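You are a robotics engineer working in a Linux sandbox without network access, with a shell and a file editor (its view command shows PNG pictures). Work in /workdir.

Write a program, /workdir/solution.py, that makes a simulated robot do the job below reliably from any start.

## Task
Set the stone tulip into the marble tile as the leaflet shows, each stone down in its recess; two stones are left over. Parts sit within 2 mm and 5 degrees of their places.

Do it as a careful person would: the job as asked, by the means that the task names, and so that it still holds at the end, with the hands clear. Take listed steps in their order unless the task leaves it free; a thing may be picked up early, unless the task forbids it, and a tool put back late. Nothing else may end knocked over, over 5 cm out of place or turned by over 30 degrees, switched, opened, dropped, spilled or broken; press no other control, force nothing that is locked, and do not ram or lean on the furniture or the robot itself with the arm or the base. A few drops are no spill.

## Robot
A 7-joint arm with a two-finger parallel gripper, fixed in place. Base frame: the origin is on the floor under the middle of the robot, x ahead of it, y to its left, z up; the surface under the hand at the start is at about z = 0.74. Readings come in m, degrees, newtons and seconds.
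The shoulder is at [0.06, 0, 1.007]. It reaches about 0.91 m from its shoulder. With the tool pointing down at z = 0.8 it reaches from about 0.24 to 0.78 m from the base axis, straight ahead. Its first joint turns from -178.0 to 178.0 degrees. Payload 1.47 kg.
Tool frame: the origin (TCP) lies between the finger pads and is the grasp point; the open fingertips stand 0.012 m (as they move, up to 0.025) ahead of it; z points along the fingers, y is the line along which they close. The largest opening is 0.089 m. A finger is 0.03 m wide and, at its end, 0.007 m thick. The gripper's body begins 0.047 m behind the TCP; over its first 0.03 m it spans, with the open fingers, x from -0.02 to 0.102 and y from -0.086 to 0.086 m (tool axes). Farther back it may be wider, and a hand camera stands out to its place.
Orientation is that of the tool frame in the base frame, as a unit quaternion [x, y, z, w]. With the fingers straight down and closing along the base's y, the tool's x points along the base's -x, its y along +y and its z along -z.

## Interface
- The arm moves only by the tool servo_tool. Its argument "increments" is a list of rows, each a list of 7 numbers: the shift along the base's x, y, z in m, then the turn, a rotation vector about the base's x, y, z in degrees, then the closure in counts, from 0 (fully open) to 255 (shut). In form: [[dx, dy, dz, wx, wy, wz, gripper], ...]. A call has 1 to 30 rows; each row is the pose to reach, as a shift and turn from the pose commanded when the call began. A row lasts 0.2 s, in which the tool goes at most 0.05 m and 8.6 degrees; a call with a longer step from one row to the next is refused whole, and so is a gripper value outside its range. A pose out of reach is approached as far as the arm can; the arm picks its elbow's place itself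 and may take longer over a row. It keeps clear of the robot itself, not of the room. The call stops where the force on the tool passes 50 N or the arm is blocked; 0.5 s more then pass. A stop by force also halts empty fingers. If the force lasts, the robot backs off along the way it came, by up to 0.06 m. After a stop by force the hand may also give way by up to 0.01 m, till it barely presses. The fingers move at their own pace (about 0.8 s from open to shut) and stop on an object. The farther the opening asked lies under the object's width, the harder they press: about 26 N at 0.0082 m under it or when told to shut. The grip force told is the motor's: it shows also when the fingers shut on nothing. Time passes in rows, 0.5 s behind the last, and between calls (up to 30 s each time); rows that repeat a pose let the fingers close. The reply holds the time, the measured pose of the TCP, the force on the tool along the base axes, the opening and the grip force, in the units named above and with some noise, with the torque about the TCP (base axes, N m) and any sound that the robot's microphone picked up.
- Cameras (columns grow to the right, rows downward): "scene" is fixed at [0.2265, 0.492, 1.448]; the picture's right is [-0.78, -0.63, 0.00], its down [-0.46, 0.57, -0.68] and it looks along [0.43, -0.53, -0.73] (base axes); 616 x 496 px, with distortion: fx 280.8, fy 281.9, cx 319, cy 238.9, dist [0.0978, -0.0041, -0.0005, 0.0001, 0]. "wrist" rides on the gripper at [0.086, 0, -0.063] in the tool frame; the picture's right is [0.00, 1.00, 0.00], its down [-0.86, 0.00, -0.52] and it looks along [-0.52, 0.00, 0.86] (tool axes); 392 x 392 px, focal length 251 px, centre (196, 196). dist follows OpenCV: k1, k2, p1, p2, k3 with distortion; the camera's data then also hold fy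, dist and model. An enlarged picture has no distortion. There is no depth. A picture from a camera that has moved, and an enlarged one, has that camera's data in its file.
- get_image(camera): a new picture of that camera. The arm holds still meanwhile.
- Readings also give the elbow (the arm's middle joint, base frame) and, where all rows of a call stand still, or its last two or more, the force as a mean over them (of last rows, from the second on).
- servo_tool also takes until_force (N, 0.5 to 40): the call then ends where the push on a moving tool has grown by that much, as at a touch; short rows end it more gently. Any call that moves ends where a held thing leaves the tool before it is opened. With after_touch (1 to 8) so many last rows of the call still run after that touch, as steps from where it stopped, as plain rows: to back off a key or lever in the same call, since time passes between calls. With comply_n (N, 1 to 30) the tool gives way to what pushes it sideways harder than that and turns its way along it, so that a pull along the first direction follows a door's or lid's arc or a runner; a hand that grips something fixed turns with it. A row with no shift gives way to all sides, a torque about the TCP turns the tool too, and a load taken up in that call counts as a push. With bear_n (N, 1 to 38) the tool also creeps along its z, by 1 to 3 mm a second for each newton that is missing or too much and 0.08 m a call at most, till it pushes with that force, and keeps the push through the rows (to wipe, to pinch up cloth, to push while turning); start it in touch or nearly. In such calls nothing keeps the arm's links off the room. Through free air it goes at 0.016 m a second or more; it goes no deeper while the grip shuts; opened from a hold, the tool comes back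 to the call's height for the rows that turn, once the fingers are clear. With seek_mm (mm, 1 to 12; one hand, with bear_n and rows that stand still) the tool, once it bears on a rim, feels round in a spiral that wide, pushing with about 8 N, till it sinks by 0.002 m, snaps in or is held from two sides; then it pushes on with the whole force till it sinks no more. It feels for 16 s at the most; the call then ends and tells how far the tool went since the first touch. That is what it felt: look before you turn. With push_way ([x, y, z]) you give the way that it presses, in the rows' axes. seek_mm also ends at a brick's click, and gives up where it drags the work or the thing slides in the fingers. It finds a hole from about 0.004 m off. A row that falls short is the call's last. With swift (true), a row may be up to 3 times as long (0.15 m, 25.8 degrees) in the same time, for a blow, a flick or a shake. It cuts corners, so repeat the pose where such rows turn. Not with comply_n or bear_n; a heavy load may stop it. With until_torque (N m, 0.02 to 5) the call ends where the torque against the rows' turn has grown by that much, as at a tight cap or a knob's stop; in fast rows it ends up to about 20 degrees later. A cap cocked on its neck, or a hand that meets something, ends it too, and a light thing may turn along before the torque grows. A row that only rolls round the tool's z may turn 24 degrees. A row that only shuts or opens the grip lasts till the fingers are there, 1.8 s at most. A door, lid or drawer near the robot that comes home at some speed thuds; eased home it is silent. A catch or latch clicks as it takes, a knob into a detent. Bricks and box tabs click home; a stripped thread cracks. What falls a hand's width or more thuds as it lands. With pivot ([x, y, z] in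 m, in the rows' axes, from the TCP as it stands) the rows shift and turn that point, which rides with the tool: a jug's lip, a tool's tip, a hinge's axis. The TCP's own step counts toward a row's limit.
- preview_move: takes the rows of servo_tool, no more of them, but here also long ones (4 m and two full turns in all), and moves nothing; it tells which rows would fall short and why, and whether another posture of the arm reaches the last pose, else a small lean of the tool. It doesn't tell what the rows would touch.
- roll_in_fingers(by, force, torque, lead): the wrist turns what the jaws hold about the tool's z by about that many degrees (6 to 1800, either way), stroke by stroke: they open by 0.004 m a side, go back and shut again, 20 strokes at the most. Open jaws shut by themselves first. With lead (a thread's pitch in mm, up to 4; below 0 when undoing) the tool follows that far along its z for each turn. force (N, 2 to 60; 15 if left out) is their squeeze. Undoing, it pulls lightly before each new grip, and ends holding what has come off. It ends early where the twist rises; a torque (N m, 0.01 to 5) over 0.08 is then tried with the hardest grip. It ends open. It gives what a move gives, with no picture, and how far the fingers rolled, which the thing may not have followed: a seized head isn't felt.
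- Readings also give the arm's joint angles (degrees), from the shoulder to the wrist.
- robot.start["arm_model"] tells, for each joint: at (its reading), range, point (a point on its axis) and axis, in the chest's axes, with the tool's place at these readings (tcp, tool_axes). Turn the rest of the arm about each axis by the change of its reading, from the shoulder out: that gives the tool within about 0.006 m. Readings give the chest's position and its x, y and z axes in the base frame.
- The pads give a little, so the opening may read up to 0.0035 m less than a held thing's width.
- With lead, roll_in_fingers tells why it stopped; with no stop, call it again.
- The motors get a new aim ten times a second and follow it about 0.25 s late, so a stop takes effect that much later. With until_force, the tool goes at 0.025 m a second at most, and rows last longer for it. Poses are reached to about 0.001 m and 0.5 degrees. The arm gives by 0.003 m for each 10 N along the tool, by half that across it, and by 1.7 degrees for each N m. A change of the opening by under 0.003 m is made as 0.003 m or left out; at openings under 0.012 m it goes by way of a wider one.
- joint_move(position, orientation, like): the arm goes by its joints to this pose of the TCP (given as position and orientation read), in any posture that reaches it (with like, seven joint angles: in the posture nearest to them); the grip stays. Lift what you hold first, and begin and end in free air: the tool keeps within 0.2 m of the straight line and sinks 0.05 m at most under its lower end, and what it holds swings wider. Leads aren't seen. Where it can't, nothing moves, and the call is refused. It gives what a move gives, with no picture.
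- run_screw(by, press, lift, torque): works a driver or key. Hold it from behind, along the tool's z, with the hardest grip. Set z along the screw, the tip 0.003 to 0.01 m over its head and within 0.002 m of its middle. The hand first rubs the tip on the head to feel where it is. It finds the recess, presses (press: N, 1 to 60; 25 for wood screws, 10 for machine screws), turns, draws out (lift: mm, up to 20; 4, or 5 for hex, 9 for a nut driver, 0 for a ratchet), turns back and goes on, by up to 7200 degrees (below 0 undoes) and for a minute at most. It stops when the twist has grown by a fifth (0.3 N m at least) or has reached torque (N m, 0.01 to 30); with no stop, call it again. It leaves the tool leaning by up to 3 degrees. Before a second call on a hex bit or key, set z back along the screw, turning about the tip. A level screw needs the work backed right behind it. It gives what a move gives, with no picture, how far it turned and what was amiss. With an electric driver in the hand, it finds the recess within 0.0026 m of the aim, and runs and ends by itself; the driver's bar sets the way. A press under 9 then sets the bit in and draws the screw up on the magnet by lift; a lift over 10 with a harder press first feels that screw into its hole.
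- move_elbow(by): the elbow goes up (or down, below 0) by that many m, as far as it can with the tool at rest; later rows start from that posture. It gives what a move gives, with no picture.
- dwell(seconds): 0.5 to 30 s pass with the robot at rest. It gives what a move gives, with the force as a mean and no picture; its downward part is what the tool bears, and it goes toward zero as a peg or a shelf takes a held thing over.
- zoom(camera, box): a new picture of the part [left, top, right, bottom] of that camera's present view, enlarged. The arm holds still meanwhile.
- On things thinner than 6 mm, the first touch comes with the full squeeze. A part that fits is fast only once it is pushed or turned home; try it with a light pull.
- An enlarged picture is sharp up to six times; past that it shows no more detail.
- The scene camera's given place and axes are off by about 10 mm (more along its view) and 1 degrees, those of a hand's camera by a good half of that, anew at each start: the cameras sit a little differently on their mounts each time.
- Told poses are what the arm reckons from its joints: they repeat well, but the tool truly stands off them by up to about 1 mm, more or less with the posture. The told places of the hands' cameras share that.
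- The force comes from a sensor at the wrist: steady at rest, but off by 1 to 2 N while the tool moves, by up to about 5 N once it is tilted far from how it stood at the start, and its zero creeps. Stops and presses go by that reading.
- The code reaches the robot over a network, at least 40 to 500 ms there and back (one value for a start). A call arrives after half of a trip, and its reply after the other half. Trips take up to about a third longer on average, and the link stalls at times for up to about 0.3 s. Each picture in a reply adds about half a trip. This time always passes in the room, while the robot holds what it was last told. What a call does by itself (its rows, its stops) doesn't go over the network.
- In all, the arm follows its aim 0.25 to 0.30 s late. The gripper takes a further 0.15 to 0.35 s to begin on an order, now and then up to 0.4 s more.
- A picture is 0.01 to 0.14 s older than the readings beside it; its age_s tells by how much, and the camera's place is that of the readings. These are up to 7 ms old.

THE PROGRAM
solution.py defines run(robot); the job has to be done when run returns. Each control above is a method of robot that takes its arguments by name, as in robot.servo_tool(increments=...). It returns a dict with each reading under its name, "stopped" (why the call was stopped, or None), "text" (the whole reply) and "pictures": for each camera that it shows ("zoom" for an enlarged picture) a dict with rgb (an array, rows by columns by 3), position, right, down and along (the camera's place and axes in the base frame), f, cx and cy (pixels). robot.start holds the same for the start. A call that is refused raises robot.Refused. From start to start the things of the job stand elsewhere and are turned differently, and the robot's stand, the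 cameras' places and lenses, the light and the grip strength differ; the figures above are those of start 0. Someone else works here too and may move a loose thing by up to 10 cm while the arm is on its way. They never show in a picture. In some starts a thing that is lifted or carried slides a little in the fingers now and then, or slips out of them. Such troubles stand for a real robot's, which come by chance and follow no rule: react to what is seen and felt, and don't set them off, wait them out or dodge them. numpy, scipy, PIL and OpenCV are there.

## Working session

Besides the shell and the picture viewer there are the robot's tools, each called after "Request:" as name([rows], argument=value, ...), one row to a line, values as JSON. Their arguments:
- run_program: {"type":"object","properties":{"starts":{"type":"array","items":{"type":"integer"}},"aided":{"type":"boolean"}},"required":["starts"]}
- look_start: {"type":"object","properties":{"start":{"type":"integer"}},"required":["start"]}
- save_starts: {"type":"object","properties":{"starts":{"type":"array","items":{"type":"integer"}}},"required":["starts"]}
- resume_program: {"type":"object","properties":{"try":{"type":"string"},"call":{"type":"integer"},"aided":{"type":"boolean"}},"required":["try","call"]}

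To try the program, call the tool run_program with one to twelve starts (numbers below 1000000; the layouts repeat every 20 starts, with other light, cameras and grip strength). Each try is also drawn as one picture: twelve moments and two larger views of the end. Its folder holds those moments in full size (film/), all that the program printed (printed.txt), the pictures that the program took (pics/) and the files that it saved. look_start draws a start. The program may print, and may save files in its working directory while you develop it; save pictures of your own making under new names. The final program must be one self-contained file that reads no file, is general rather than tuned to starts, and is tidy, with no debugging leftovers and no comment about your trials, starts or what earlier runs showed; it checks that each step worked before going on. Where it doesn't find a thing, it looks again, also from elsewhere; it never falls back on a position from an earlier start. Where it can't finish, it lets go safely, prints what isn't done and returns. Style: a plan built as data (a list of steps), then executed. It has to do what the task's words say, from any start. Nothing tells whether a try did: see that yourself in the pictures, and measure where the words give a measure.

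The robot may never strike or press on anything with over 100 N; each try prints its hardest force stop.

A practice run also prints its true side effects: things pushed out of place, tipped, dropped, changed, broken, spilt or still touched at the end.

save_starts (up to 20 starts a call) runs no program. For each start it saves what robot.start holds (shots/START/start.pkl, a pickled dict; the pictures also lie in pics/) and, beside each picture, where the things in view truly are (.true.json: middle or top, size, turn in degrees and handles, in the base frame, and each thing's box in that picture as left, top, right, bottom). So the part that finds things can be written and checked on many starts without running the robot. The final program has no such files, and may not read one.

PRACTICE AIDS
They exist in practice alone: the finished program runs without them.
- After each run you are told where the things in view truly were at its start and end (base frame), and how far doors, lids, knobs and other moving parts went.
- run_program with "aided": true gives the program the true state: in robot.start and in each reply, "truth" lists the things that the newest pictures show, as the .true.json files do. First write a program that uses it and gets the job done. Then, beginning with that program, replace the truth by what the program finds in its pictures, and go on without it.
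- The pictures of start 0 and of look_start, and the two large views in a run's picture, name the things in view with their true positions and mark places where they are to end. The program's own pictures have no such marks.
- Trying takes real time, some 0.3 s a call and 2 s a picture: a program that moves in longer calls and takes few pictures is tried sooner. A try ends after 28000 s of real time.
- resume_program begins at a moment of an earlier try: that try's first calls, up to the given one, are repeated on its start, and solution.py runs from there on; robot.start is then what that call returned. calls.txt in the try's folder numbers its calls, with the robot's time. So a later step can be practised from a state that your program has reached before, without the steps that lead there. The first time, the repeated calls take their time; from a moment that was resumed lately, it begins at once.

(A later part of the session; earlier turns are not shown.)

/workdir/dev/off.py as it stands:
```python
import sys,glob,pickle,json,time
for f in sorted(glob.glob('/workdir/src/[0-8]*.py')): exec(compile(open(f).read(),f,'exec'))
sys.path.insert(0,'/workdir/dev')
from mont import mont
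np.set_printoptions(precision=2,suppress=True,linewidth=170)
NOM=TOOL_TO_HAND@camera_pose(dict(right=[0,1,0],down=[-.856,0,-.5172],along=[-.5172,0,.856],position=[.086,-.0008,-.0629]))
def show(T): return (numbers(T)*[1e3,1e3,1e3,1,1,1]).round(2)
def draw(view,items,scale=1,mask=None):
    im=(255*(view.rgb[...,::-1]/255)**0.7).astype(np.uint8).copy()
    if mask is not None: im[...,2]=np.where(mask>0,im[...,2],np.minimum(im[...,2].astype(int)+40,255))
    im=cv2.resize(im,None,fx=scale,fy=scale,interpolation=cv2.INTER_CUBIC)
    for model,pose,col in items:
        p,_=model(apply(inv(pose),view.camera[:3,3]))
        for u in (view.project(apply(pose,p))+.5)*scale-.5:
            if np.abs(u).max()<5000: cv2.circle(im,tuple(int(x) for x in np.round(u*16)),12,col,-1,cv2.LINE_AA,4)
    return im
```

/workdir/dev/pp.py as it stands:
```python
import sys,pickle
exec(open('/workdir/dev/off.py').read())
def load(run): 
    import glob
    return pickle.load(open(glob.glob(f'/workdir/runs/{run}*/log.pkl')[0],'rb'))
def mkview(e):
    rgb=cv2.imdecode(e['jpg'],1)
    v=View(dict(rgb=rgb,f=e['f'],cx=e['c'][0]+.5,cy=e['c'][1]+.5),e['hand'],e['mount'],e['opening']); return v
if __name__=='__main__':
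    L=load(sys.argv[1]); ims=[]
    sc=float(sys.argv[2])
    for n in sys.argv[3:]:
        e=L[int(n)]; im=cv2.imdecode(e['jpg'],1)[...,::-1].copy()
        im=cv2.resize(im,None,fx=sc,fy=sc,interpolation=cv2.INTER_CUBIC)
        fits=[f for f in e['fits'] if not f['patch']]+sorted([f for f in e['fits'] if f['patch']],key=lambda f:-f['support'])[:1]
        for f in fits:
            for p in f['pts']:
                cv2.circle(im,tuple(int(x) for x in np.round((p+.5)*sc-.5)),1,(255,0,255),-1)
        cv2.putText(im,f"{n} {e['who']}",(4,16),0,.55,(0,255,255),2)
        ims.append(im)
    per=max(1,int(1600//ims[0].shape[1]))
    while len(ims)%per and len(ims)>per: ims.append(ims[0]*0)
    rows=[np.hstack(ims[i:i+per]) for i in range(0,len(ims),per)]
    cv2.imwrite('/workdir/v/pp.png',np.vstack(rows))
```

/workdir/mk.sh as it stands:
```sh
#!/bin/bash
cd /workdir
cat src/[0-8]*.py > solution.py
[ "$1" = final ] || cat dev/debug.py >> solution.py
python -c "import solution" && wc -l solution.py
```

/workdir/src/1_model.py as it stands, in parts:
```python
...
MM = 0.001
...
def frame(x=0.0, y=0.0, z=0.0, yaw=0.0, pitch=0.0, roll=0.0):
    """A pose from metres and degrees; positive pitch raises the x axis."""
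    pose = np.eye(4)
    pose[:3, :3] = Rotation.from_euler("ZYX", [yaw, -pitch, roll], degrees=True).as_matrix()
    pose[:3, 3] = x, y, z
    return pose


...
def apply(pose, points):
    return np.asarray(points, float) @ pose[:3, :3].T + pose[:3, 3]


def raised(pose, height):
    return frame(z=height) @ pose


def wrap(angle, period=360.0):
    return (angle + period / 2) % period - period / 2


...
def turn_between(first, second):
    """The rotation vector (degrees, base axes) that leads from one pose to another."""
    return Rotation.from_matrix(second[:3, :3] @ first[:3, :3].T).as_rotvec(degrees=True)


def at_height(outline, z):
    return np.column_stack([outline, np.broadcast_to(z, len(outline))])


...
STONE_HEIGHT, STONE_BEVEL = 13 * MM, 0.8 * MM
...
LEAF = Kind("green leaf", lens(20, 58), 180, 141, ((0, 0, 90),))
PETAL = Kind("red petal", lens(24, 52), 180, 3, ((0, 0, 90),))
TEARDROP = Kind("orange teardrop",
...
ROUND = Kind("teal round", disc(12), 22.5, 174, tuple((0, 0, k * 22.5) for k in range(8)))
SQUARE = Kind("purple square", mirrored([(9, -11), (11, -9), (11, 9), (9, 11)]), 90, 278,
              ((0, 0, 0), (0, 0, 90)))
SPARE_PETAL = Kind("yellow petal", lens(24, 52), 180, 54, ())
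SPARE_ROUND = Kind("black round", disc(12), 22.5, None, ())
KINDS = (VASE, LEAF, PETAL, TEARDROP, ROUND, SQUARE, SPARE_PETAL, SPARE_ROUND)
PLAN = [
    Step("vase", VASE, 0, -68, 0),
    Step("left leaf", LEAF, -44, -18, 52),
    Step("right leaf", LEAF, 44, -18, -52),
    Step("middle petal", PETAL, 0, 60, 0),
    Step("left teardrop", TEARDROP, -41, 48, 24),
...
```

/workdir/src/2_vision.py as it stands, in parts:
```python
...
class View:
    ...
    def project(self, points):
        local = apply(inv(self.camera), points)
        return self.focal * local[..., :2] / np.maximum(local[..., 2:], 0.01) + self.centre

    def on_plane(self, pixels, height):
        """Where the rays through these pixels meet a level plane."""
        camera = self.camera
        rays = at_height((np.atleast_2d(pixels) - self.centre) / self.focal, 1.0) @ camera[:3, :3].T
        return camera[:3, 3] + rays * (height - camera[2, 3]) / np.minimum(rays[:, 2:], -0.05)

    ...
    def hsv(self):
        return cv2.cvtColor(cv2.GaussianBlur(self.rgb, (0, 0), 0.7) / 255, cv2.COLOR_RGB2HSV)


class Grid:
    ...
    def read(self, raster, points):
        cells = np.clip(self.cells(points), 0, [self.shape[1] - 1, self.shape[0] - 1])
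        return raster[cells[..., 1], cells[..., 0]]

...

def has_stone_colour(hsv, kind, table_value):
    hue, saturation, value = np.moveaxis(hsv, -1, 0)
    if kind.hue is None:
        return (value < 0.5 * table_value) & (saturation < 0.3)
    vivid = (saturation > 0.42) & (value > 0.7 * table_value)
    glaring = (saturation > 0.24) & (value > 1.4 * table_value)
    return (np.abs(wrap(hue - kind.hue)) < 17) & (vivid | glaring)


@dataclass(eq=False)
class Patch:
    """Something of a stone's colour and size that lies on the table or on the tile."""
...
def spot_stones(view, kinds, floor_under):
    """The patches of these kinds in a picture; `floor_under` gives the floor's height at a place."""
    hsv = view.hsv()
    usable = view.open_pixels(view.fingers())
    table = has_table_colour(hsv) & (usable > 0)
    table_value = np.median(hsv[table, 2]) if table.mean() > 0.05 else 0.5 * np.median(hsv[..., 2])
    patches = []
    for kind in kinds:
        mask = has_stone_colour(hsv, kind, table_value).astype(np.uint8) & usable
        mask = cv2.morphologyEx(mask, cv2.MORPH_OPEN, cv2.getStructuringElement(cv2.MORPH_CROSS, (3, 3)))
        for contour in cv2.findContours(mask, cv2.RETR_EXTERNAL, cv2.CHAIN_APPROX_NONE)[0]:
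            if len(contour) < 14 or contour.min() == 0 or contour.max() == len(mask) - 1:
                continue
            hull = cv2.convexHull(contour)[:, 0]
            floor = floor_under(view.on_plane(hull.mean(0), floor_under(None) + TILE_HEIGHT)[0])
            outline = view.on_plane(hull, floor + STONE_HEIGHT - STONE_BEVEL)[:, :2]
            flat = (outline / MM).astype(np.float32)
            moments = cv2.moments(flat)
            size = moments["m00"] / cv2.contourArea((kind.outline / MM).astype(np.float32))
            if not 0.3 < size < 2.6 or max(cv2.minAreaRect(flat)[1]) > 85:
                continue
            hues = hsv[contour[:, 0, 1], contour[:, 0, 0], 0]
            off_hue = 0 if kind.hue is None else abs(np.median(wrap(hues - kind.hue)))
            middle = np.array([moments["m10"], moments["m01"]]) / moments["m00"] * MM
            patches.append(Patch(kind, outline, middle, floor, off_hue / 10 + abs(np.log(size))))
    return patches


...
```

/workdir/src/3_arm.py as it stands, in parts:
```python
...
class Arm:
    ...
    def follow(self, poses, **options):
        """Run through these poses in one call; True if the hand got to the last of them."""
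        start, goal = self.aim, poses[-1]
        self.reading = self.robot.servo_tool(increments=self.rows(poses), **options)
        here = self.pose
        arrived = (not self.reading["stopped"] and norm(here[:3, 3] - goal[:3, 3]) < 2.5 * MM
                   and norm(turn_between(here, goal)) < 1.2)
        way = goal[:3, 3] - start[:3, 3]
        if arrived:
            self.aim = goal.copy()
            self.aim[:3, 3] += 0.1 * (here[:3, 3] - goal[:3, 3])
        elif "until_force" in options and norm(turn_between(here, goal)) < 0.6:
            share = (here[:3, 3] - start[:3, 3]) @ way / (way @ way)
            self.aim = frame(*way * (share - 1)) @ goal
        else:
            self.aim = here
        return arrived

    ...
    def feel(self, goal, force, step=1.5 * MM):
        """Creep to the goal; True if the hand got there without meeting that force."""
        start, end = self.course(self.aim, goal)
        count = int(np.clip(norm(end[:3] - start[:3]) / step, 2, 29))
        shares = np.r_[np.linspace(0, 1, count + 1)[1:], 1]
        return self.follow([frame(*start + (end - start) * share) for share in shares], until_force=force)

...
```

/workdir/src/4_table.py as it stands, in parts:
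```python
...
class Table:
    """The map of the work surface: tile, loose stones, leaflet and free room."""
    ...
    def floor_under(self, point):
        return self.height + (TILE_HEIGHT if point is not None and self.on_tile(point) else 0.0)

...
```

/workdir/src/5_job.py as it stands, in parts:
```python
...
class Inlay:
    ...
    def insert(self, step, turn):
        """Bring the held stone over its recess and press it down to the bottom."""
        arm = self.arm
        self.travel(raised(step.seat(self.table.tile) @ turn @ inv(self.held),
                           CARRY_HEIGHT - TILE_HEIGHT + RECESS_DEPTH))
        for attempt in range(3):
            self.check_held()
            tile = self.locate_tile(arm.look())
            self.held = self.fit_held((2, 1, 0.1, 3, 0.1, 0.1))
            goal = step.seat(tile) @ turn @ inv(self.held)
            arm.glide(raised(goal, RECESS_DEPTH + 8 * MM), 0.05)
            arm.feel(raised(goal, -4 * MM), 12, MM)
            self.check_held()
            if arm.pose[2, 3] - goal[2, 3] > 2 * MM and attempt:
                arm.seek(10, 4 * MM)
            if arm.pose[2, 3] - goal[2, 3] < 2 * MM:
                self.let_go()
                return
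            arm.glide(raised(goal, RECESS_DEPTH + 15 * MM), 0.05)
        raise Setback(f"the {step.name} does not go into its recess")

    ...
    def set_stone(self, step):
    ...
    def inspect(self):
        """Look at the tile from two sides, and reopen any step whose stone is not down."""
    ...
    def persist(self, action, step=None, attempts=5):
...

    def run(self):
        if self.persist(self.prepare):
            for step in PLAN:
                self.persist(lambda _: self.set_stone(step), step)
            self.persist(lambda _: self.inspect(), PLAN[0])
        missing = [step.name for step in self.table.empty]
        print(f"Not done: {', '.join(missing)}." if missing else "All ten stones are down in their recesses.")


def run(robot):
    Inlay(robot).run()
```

View /workdir/v/pp.png

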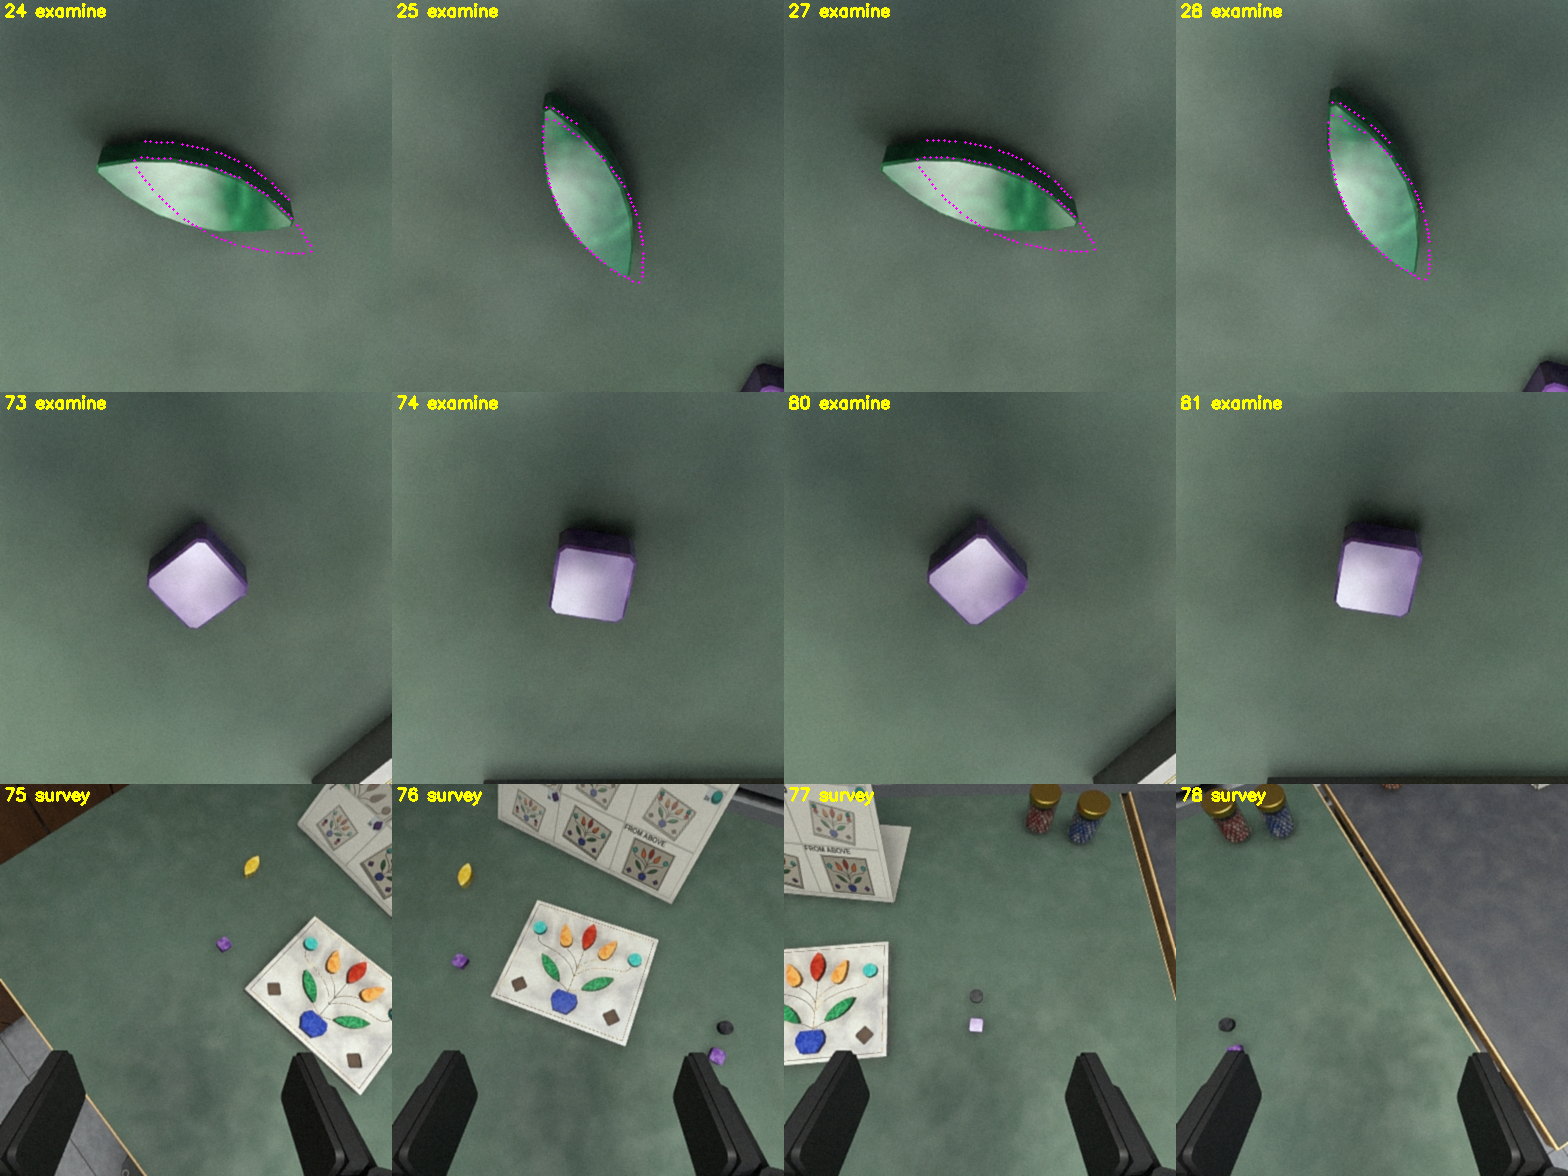

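```bash
cd /workdir; python - <<'EOF'
import re
p='src/2_vision.py'; s=open(p).read()
old=s[s.index("def has_stone_colour"):s.index("@dataclass(eq=False)\nclass Patch")]
new='''def has_stone_colour(hsv, kind, table_value, surroundings):
    """Pixels of a kind's colour; in glare it is pale, but brighter than the surroundings."""
    hue, saturation, value = np.moveaxis(hsv, -1, 0)
    if kind.hue is None:
        return (value < 0.5 * table_value) & (saturation < 0.3)
    like_marble = kind.hue < 90
    vivid = (saturation > 0.42) & (value > 0.7 * table_value)
    glaring = (saturation > (0.24 if like_marble else 0.1)) & (value > 1.35 * surroundings)
    return (np.abs(wrap(hue - kind.hue)) < 17) & (vivid | glaring)


'''
s=s.replace(old,new)
s=s.replace('''    patches = []
    for kind in kinds:
        mask = has_stone_colour(hsv, kind, table_value).astype(np.uint8) & usable
''','''    depth = apply(inv(view.camera), view.on_plane(np.array(usable.shape) / 2, floor_under(None)))[0, 2]
    window = 2 * int(np.clip(0.045 / depth * view.focal, 10, 100)) + 1
    surroundings = np.maximum(cv2.medianBlur((255 * hsv[..., 2]).astype(np.uint8), window) / 255, table_value)
    patches = []
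    for kind in kinds:
        mask = has_stone_colour(hsv, kind, table_value, surroundings).astype(np.uint8) & usable
''')
open(p,'w').write(s)
EOF
cat > dev/seg.py <<'EOF'
import sys
sys.argv=sys.argv
exec(open('/workdir/dev/pp.py').read().split("if __name__")[0])
L=load(sys.argv[1]); ims=[]
for n in sys.argv[2:]:
    e=L[int(n)]; v=mkview(e); T=Table(); T.height=e['height']; T.tile=e['tile'] if e['tile'] is not None else frame(5,5,0)
    im=v.rgb[...,::-1].astype(np.uint8).copy()
    for p in spot_stones(v,KINDS,T.floor_under):
        u=v.project(at_height(p.outline,p.floor+STONE_HEIGHT-STONE_BEVEL)).round().astype(np.int32)
        cv2.polylines(im,[u],True,(255,0,255),1); cv2.putText(im,p.kind.name[:3]+' %.1f'%p.doubt,tuple(int(x) for x in u.max(0)),0,.4,(0,255,255),1)
    cv2.putText(im,str(n),(4,16),0,.55,(0,255,255),2)
    ims.append(im)
while len(ims)%4 and len(ims)>4: ims.append(ims[0]*0)
cv2.imwrite('/workdir/v/pp.png',np.vstack([np.hstack(ims[i:i+4]) for i in range(0,len(ims),4)]))
EOF
python dev/seg.py 006 24 25 73 74 75 76 77 0
```

```text
(no output)
```

View /workdir/v/pp.png

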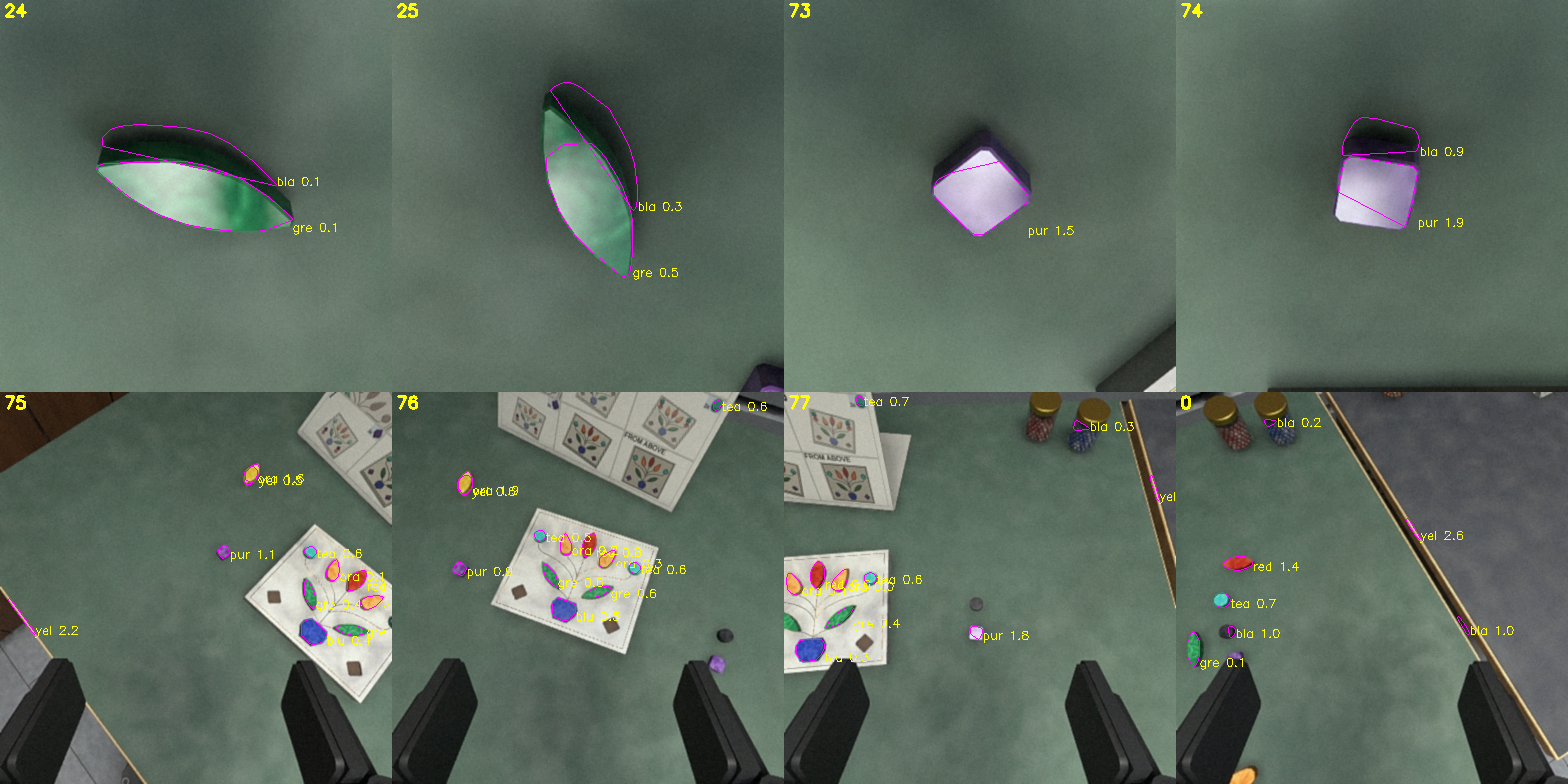

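```bash
cd /workdir; python - <<'EOF'
p='src/2_vision.py'; s=open(p).read()
s=s.replace("(np.abs(wrap(hue - kind.hue)) < 17) & (vivid | glaring)","(np.abs(wrap(hue - kind.hue)) < 24) & (vivid | glaring)")
s=s.replace("(0.24 if like_marble else 0.1)) & (value > 1.35 * surroundings)","(0.24 if like_marble else 0.08)) & (value > 1.25 * surroundings)")
old=s[s.index("            hues = hsv[contour"):s.index("            middle = np.array([moments")]
new='''            off_hue = 0.0
            if kind.hue is not None:
                inside = cv2.drawContours(np.zeros_like(mask), [contour], 0, 1, cv2.FILLED) > 0
                hue = kind.hue + np.median(wrap(hsv[inside, 0] - kind.hue))
                off_hue = abs(hue - kind.hue)
                if any(other.hue is not None and abs(wrap(hue - other.hue)) < off_hue - 2 for other in KINDS):
                    continue
'''
s=s.replace(old,new)
open(p,'w').write(s)
p='src/1_model.py'; s=open(p).read()
s=s.replace("90, 278,","90, 273,").replace("180, 3, (","180, 5, (").replace("180, 54, ()","180, 53, ()")
open(p,'w').write(s)

p='src/3_arm.py'; s=open(p).read()
s=s.replace('''        elif "until_force" in options and norm(turn_between(here, goal)) < 0.6:
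''','''        elif "until_force" in options and not self.reading["stopped"]:
            self.aim = goal.copy()
        elif "until_force" in options and norm(turn_between(here, goal)) < 0.6:
''')
open(p,'w').write(s)

p='src/5_job.py'; s=open(p).read()
s=s.replace("arm.feel(raised(goal, -4 * MM), 12, MM)","arm.feel(raised(goal, -10 * MM), 8, MM)")
old=s[s.index("    def run(self):"):s.index("def run(robot):")]
new='''    def run(self):
        if self.persist(self.prepare):
            for _ in range(2):
                for step in self.table.empty:
                    self.persist(lambda _: self.set_stone(step), step)
                self.persist(lambda _: self.inspect(), PLAN[0])
                if not self.table.empty:
                    break
        missing = [step.name for step in self.table.empty]
        print(f"Not done: {', '.join(missing)}." if missing else "All ten stones are down in their recesses.")


'''
s=s.replace(old,new)
open(p,'w').write(s)
EOF
python dev/seg.py 006 24 25 73 74 75 76 77 0; ./mk.sh
```

```text
1232 solution.py
```

View /workdir/v/pp.png

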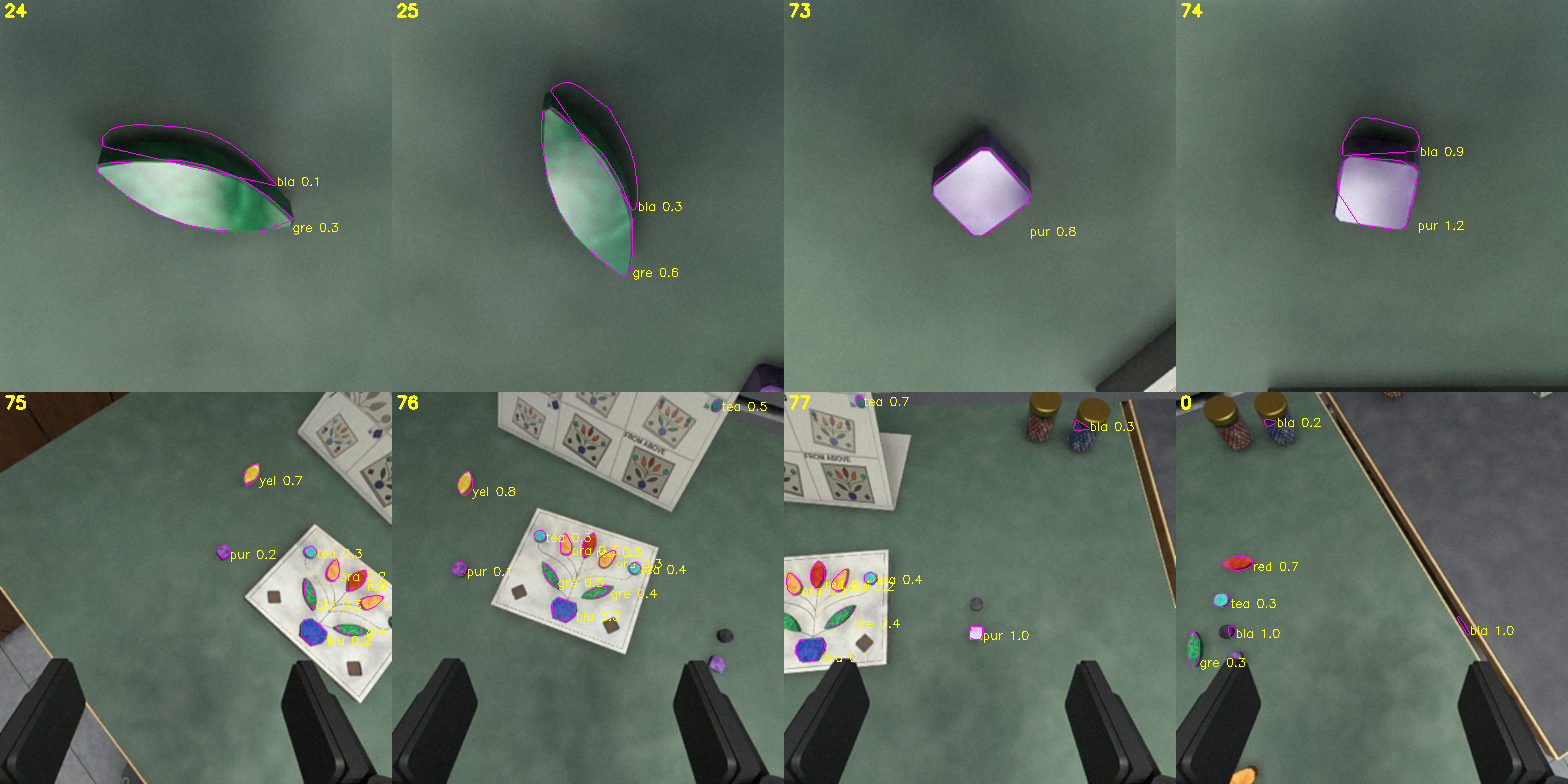

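Request:
run_program(starts=[1,2,5,11,12,18])

```text
start 1: the program ran to its end; ended at 1097 s after 525 calls; force stops 0; side effects: none; picture: runs/007_start1/film.png
truly, at the start (base frame, m): marble tile middle [0.554, 0.282, 0.749], turned -21.0 degrees; blue vase stone middle [0.425, 0.465, 0.746], turned 110.0 degrees; green leaf stone middle [0.614, 0.093, 0.746], turned -38.0 degrees; green leaf stone middle [0.524, 0.469, 0.746], turned -147.0 degrees; red petal stone middle [0.674, -0.049, 0.746], turned 18.0 degrees; orange teardrop stone middle [0.767, 0.448, 0.747], turned 121.0 degrees; orange teardrop stone middle [0.477, -0.005, 0.747], turned -144.0 degrees; teal round stone middle [0.762, 0.113, 0.746], turned 110.0 degrees; teal round stone middle [0.413, 0.536, 0.746], turned 138.0 degrees; purple square stone middle [0.667, 0.511, 0.746], turned -54.0 degrees; purple square stone middle [0.543, 0.059, 0.746], turned 100.0 degrees; black round stone middle [0.625, 0.02, 0.746], turned -90.0 degrees
truly, at the end (base frame, m): marble tile middle [0.554, 0.282, 0.749], turned -21.0 degrees; blue vase stone middle [0.53, 0.219, 0.759], turned -21.0 degrees; green leaf stone middle [0.588, 0.249, 0.759], turned -73.0 degrees; green leaf stone middle [0.507, 0.281, 0.759], turned -150.0 degrees; red petal stone middle [0.576, 0.338, 0.759], turned 159.0 degrees; orange teardrop stone middle [0.533, 0.342, 0.76], turned 3.0 degrees; orange teardrop stone middle [0.61, 0.312, 0.76], turned -45.0 degrees; teal round stone middle [0.656, 0.292, 0.759], turned 136.0 degrees; teal round stone middle [0.486, 0.358, 0.759], turned 115.0 degrees; purple square stone middle [0.453, 0.253, 0.759], turned -67.0 degrees; purple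 square stone middle [0.61, 0.192, 0.759], turned 114.0 degrees; black round stone middle [0.625, 0.02, 0.746], turned -90.0 degrees; leaflet middle [0.936, 0.405, 0.873], turned -97.0 degrees; yellow petal stone middle [0.72, 0.58, 0.746], turned -75.0 degrees

start 2: the program ran to its end; ended at 1196 s after 625 calls; force stops 0; side effects: none; picture: runs/007_start2/film.png
truly, at the start (base frame, m): marble tile middle [0.515, 0.27, 0.749], turned -101.0 degrees; blue vase stone middle [0.513, 0.563, 0.746], turned -104.0 degrees; green leaf stone middle [0.636, 0.078, 0.746], turned -85.0 degrees; green leaf stone middle [0.598, 0.641, 0.746], turned 60.0 degrees; red petal stone middle [0.722, -0.037, 0.746], turned 44.0 degrees; orange teardrop stone middle [0.668, 0.404, 0.747], turned -178.0 degrees; orange teardrop stone middle [0.459, 0.064, 0.747], turned -148.0 degrees; teal round stone middle [0.707, 0.069, 0.746], turned 133.0 degrees; teal round stone middle [0.348, 0.526, 0.746], turned 39.0 degrees; purple square stone middle [0.698, 0.483, 0.746], turned -68.0 degrees; purple square stone middle [0.557, 0.08, 0.746], turned 164.0 degrees; black round stone middle [0.625, 0.02, 0.746], turned -90.0 degrees
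truly, at the end (base frame, m): marble tile middle [0.514, 0.268, 0.749], turned -101.0 degrees; blue vase stone middle [0.448, 0.281, 0.759], turned -101.0 degrees; green leaf stone middle [0.505, 0.314, 0.759], turned -49.0 degrees; green leaf stone middle [0.488, 0.229, 0.759], turned 27.0 degrees; red petal stone middle [0.573, 0.257, 0.759], turned 79.0 degrees; orange teardrop stone middle [0.569, 0.299, 0.76], turned -77.0 degrees; orange teardrop stone middle [0.554, 0.219, 0.76], turned -125.0 degrees; teal round stone middle [0.543, 0.17, 0.759], turned 57.0 degrees; teal round stone middle [0.577, 0.349, 0.759], turned 13.0 degrees; purple square stone middle [0.467, 0.363, 0.759], turned -55.0 degrees; purple square stone middle [0.436, 0.197, 0.759], turned -146.0 degrees; black round stone middle [0.625, 0.02, 0.746], turned -90.0 degrees; leaflet middle [0.863, 0.19, 0.873], turned -89.0 degrees; yellow petal stone middle [0.72, 0.58, 0.746], turned -75.0 degrees

start 5: the program ran to its end; ended at 1039 s after 516 calls; force stops 0; side effects: none; picture: runs/007_start5/film.png
truly, at the start (base frame, m): marble tile middle [0.589, 0.26, 0.749], turned -1.0 degrees; blue vase stone middle [0.459, 0.404, 0.746], turned 17.0 degrees; green leaf stone middle [0.622, 0.097, 0.746], turned 45.0 degrees; green leaf stone middle [0.535, 0.489, 0.746], turned 46.0 degrees; red petal stone middle [0.893, 0.025, 0.746], turned -161.0 degrees; orange teardrop stone middle [0.657, 0.466, 0.747], turned 61.0 degrees; orange teardrop stone middle [0.441, 0.012, 0.747], turned 110.0 degrees; teal round stone middle [0.741, 0.044, 0.746], turned 131.0 degrees; teal round stone middle [0.366, 0.544, 0.746], turned 68.0 degrees; purple square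 stone middle [0.627, 0.416, 0.746], turned 77.0 degrees; purple square stone middle [0.436, 0.167, 0.746], turned 38.0 degrees
truly, at the end (base frame, m): marble tile middle [0.589, 0.26, 0.749], turned -1.0 degrees; blue vase stone middle [0.588, 0.192, 0.759], turned -1.0 degrees; green leaf stone middle [0.544, 0.243, 0.759], turned 51.0 degrees; green leaf stone middle [0.633, 0.241, 0.759], turned -53.0 degrees; red petal stone middle [0.893, 0.025, 0.746], turned -161.0 degrees; orange teardrop stone middle [0.548, 0.309, 0.76], turned 23.0 degrees; orange teardrop stone middle [0.448, 0.011, 0.749], turned -161.0 degrees; teal round stone middle [0.68, 0.305, 0.759], turned 156.0 degrees; teal round stone middle [0.499, 0.307, 0.759], turned 44.0 degrees; purple square stone middle [0.672, 0.195, 0.759], turned 44.0 degrees; purple square stone middle [0.504, 0.197, 0.759], turned 44.0 degrees; black round stone middle [0.625, 0.02, 0.746], turned -90.0 degrees; leaflet middle [0.937, 0.319, 0.873], turned -104.0 degrees; yellow petal stone middle [0.72, 0.58, 0.746], turned -75.0 degrees

start 11: the program ran to its end; ended at 584 s after 364 calls; force stops 0; side effects: none; picture: runs/007_start11/film.png
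truly, at the start (base frame, m): marble tile middle [0.635, 0.304, 0.749], turned -93.0 degrees; blue vase stone middle [0.39, 0.472, 0.746], turned -12.0 degrees; green leaf stone middle [0.544, 0.129, 0.746], turned -89.0 degrees; green leaf stone middle [0.606, 0.592, 0.746], turned -176.0 degrees; red petal stone middle [0.711, -0.006, 0.746], turned 92.0 degrees; orange teardrop stone middle [0.746, 0.511, 0.747], turned -70.0 degrees; orange teardrop stone middle [0.548, 0.038, 0.747], turned -129.0 degrees; teal round stone middle [0.651, 0.113, 0.746], turned 135.0 degrees; teal round stone middle [0.471, 0.557, 0.746], turned -106.0 degrees; purple square stone middle [0.656, 0.476, 0.746], turned 57.0 degrees; purple square stone middle [0.465, 0.173, 0.746], turned 174.0 degrees; black round stone middle [0.625, 0.02, 0.746], turned -90.0 degrees
truly, at the end (base frame, m): marble tile middle [0.635, 0.304, 0.749], turned -93.0 degrees; blue vase stone middle [0.568, 0.307, 0.759], turned -93.0 degrees; green leaf stone middle [0.62, 0.349, 0.759], turned -41.0 degrees; green leaf stone middle [0.615, 0.261, 0.759], turned -145.0 degrees; red petal stone middle [0.695, 0.301, 0.759], turned 87.0 degrees; orange teardrop stone middle [0.686, 0.342, 0.76], turned -69.0 degrees; orange teardrop stone middle [0.523, 0.124, 0.747], turned -129.0 degrees; teal round stone middle [0.651, 0.113, 0.746], turned 135.0 degrees; teal round stone middle [0.471, 0.557, 0.746], turned -106.0 degrees; purple square stone middle [0.656, 0.476, 0.746], turned 57.0 degrees; purple square stone middle [0.465, 0.173, 0.746], turned 174.0 degrees; yellow petal stone middle [0.72, 0.58, 0.746], turned -75.0 degrees

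start 12: the program ran to its end; ended at 715 s after 373 calls; force stops 0; side effects: none; picture: runs/007_start12/film.png
truly, at the start (base frame, m): marble tile middle [0.431, 0.289, 0.749], turned -160.0 degrees; blue vase stone middle [0.551, 0.526, 0.746], turned -141.0 degrees; green leaf stone middle [0.701, 0.132, 0.746], turned -98.0 degrees; green leaf stone middle [0.643, 0.606, 0.746], turned -101.0 degrees; red petal stone middle [0.709, -0.024, 0.746], turned 104.0 degrees; orange teardrop stone middle [0.68, 0.281, 0.747], turned 85.0 degrees; orange teardrop stone middle [0.474, -0.055, 0.747], turned -115.0 degrees; teal round stone middle [0.731, 0.06, 0.746], turned 50.0 degrees; teal round stone middle [0.566, 0.622, 0.746], turned 164.0 degrees; purple square stone middle [0.566, 0.465, 0.746], turned -180.0 degrees; purple square stone middle [0.65, 0.18, 0.746], turned -167.0 degrees; black round stone middle [0.625, -0.03, 0.746], turned -90.0 degrees
truly, at the end (base frame, m): marble tile middle [0.431, 0.289, 0.749], turned -160.0 degrees; blue vase stone middle [0.408, 0.352, 0.759], turned -160.0 degrees; green leaf stone middle [0.466, 0.321, 0.759], turned -108.0 degrees; green leaf stone middle [0.384, 0.29, 0.759], turned -31.0 degrees; red petal stone middle [0.453, 0.232, 0.759], turned -159.0 degrees; orange teardrop stone middle [0.487, 0.258, 0.76], turned -136.0 degrees; orange teardrop stone middle [0.41, 0.23, 0.76], turned 176.0 degrees; teal round stone middle [0.533, 0.278, 0.759], turned 88.0 degrees; teal round stone middle [0.363, 0.214, 0.759], turned 155.0 degrees; purple square stone middle [0.488, 0.378, 0.759], turned 156.0 degrees; purple square stone middle [0.33, 0.32, 0.759], turned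 -115.0 degrees; black round stone middle [0.625, -0.03, 0.746], turned -90.0 degrees; yellow petal stone middle [0.72, 0.53, 0.746], turned -75.0 degrees; leaflet middle [0.89, 0.342, 0.873], turned -93.0 degrees

start 18: the program ran to its end; ended at 662 s after 324 calls; force stops 0; side effects: none; picture: runs/007_start18/film.png
truly, at the start (base frame, m): marble tile middle [0.467, 0.231, 0.749], turned -176.0 degrees; blue vase stone middle [0.504, 0.401, 0.746], turned -143.0 degrees; green leaf stone middle [0.655, 0.151, 0.746], turned -112.0 degrees; green leaf stone middle [0.687, 0.584, 0.746], turned -26.0 degrees; red petal stone middle [0.72, -0.108, 0.746], turned 3.0 degrees; orange teardrop stone middle [0.645, 0.291, 0.747], turned 6.0 degrees; orange teardrop stone middle [0.485, -0.095, 0.747], turned 42.0 degrees; teal round stone middle [0.634, 0.091, 0.746], turned -100.0 degrees; teal round stone middle [0.423, 0.407, 0.746], turned -93.0 degrees; purple square stone middle [0.605, 0.418, 0.746], turned 152.0 degrees; purple square stone middle [0.516, -0.005, 0.746], turned -66.0 degrees; yellow petal stone middle [0.72, 0.48, 0.746], turned -75.0 degrees
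truly, at the end (base frame, m): marble tile middle [0.467, 0.231, 0.749], turned -176.0 degrees; blue vase stone middle [0.462, 0.299, 0.759], turned -176.0 degrees; green leaf stone middle [0.51, 0.252, 0.759], turned -124.0 degrees; green leaf stone middle [0.422, 0.245, 0.759], turned -48.0 degrees; red petal stone middle [0.471, 0.17, 0.759], turned 4.0 degrees; orange teardrop stone middle [0.511, 0.186, 0.76], turned -152.0 degrees; orange teardrop stone middle [0.43, 0.18, 0.76], turned 160.0 degrees; teal round stone middle [0.561, 0.191, 0.759], turned -86.0 degrees; teal round stone middle [0.38, 0.178, 0.759], turned -109.0 degrees; purple square stone middle [0.547, 0.3, 0.759], turned 139.0 degrees; purple square stone middle [0.379, 0.288, 0.759], turned -41.0 degrees; black round stone middle [0.625, -0.08, 0.746], turned -90.0 degrees; leaflet middle [0.857, 0.153, 0.873], turned -93.0 degrees; yellow petal stone middle [0.72, 0.48, 0.746], turned -75.0 degrees
```

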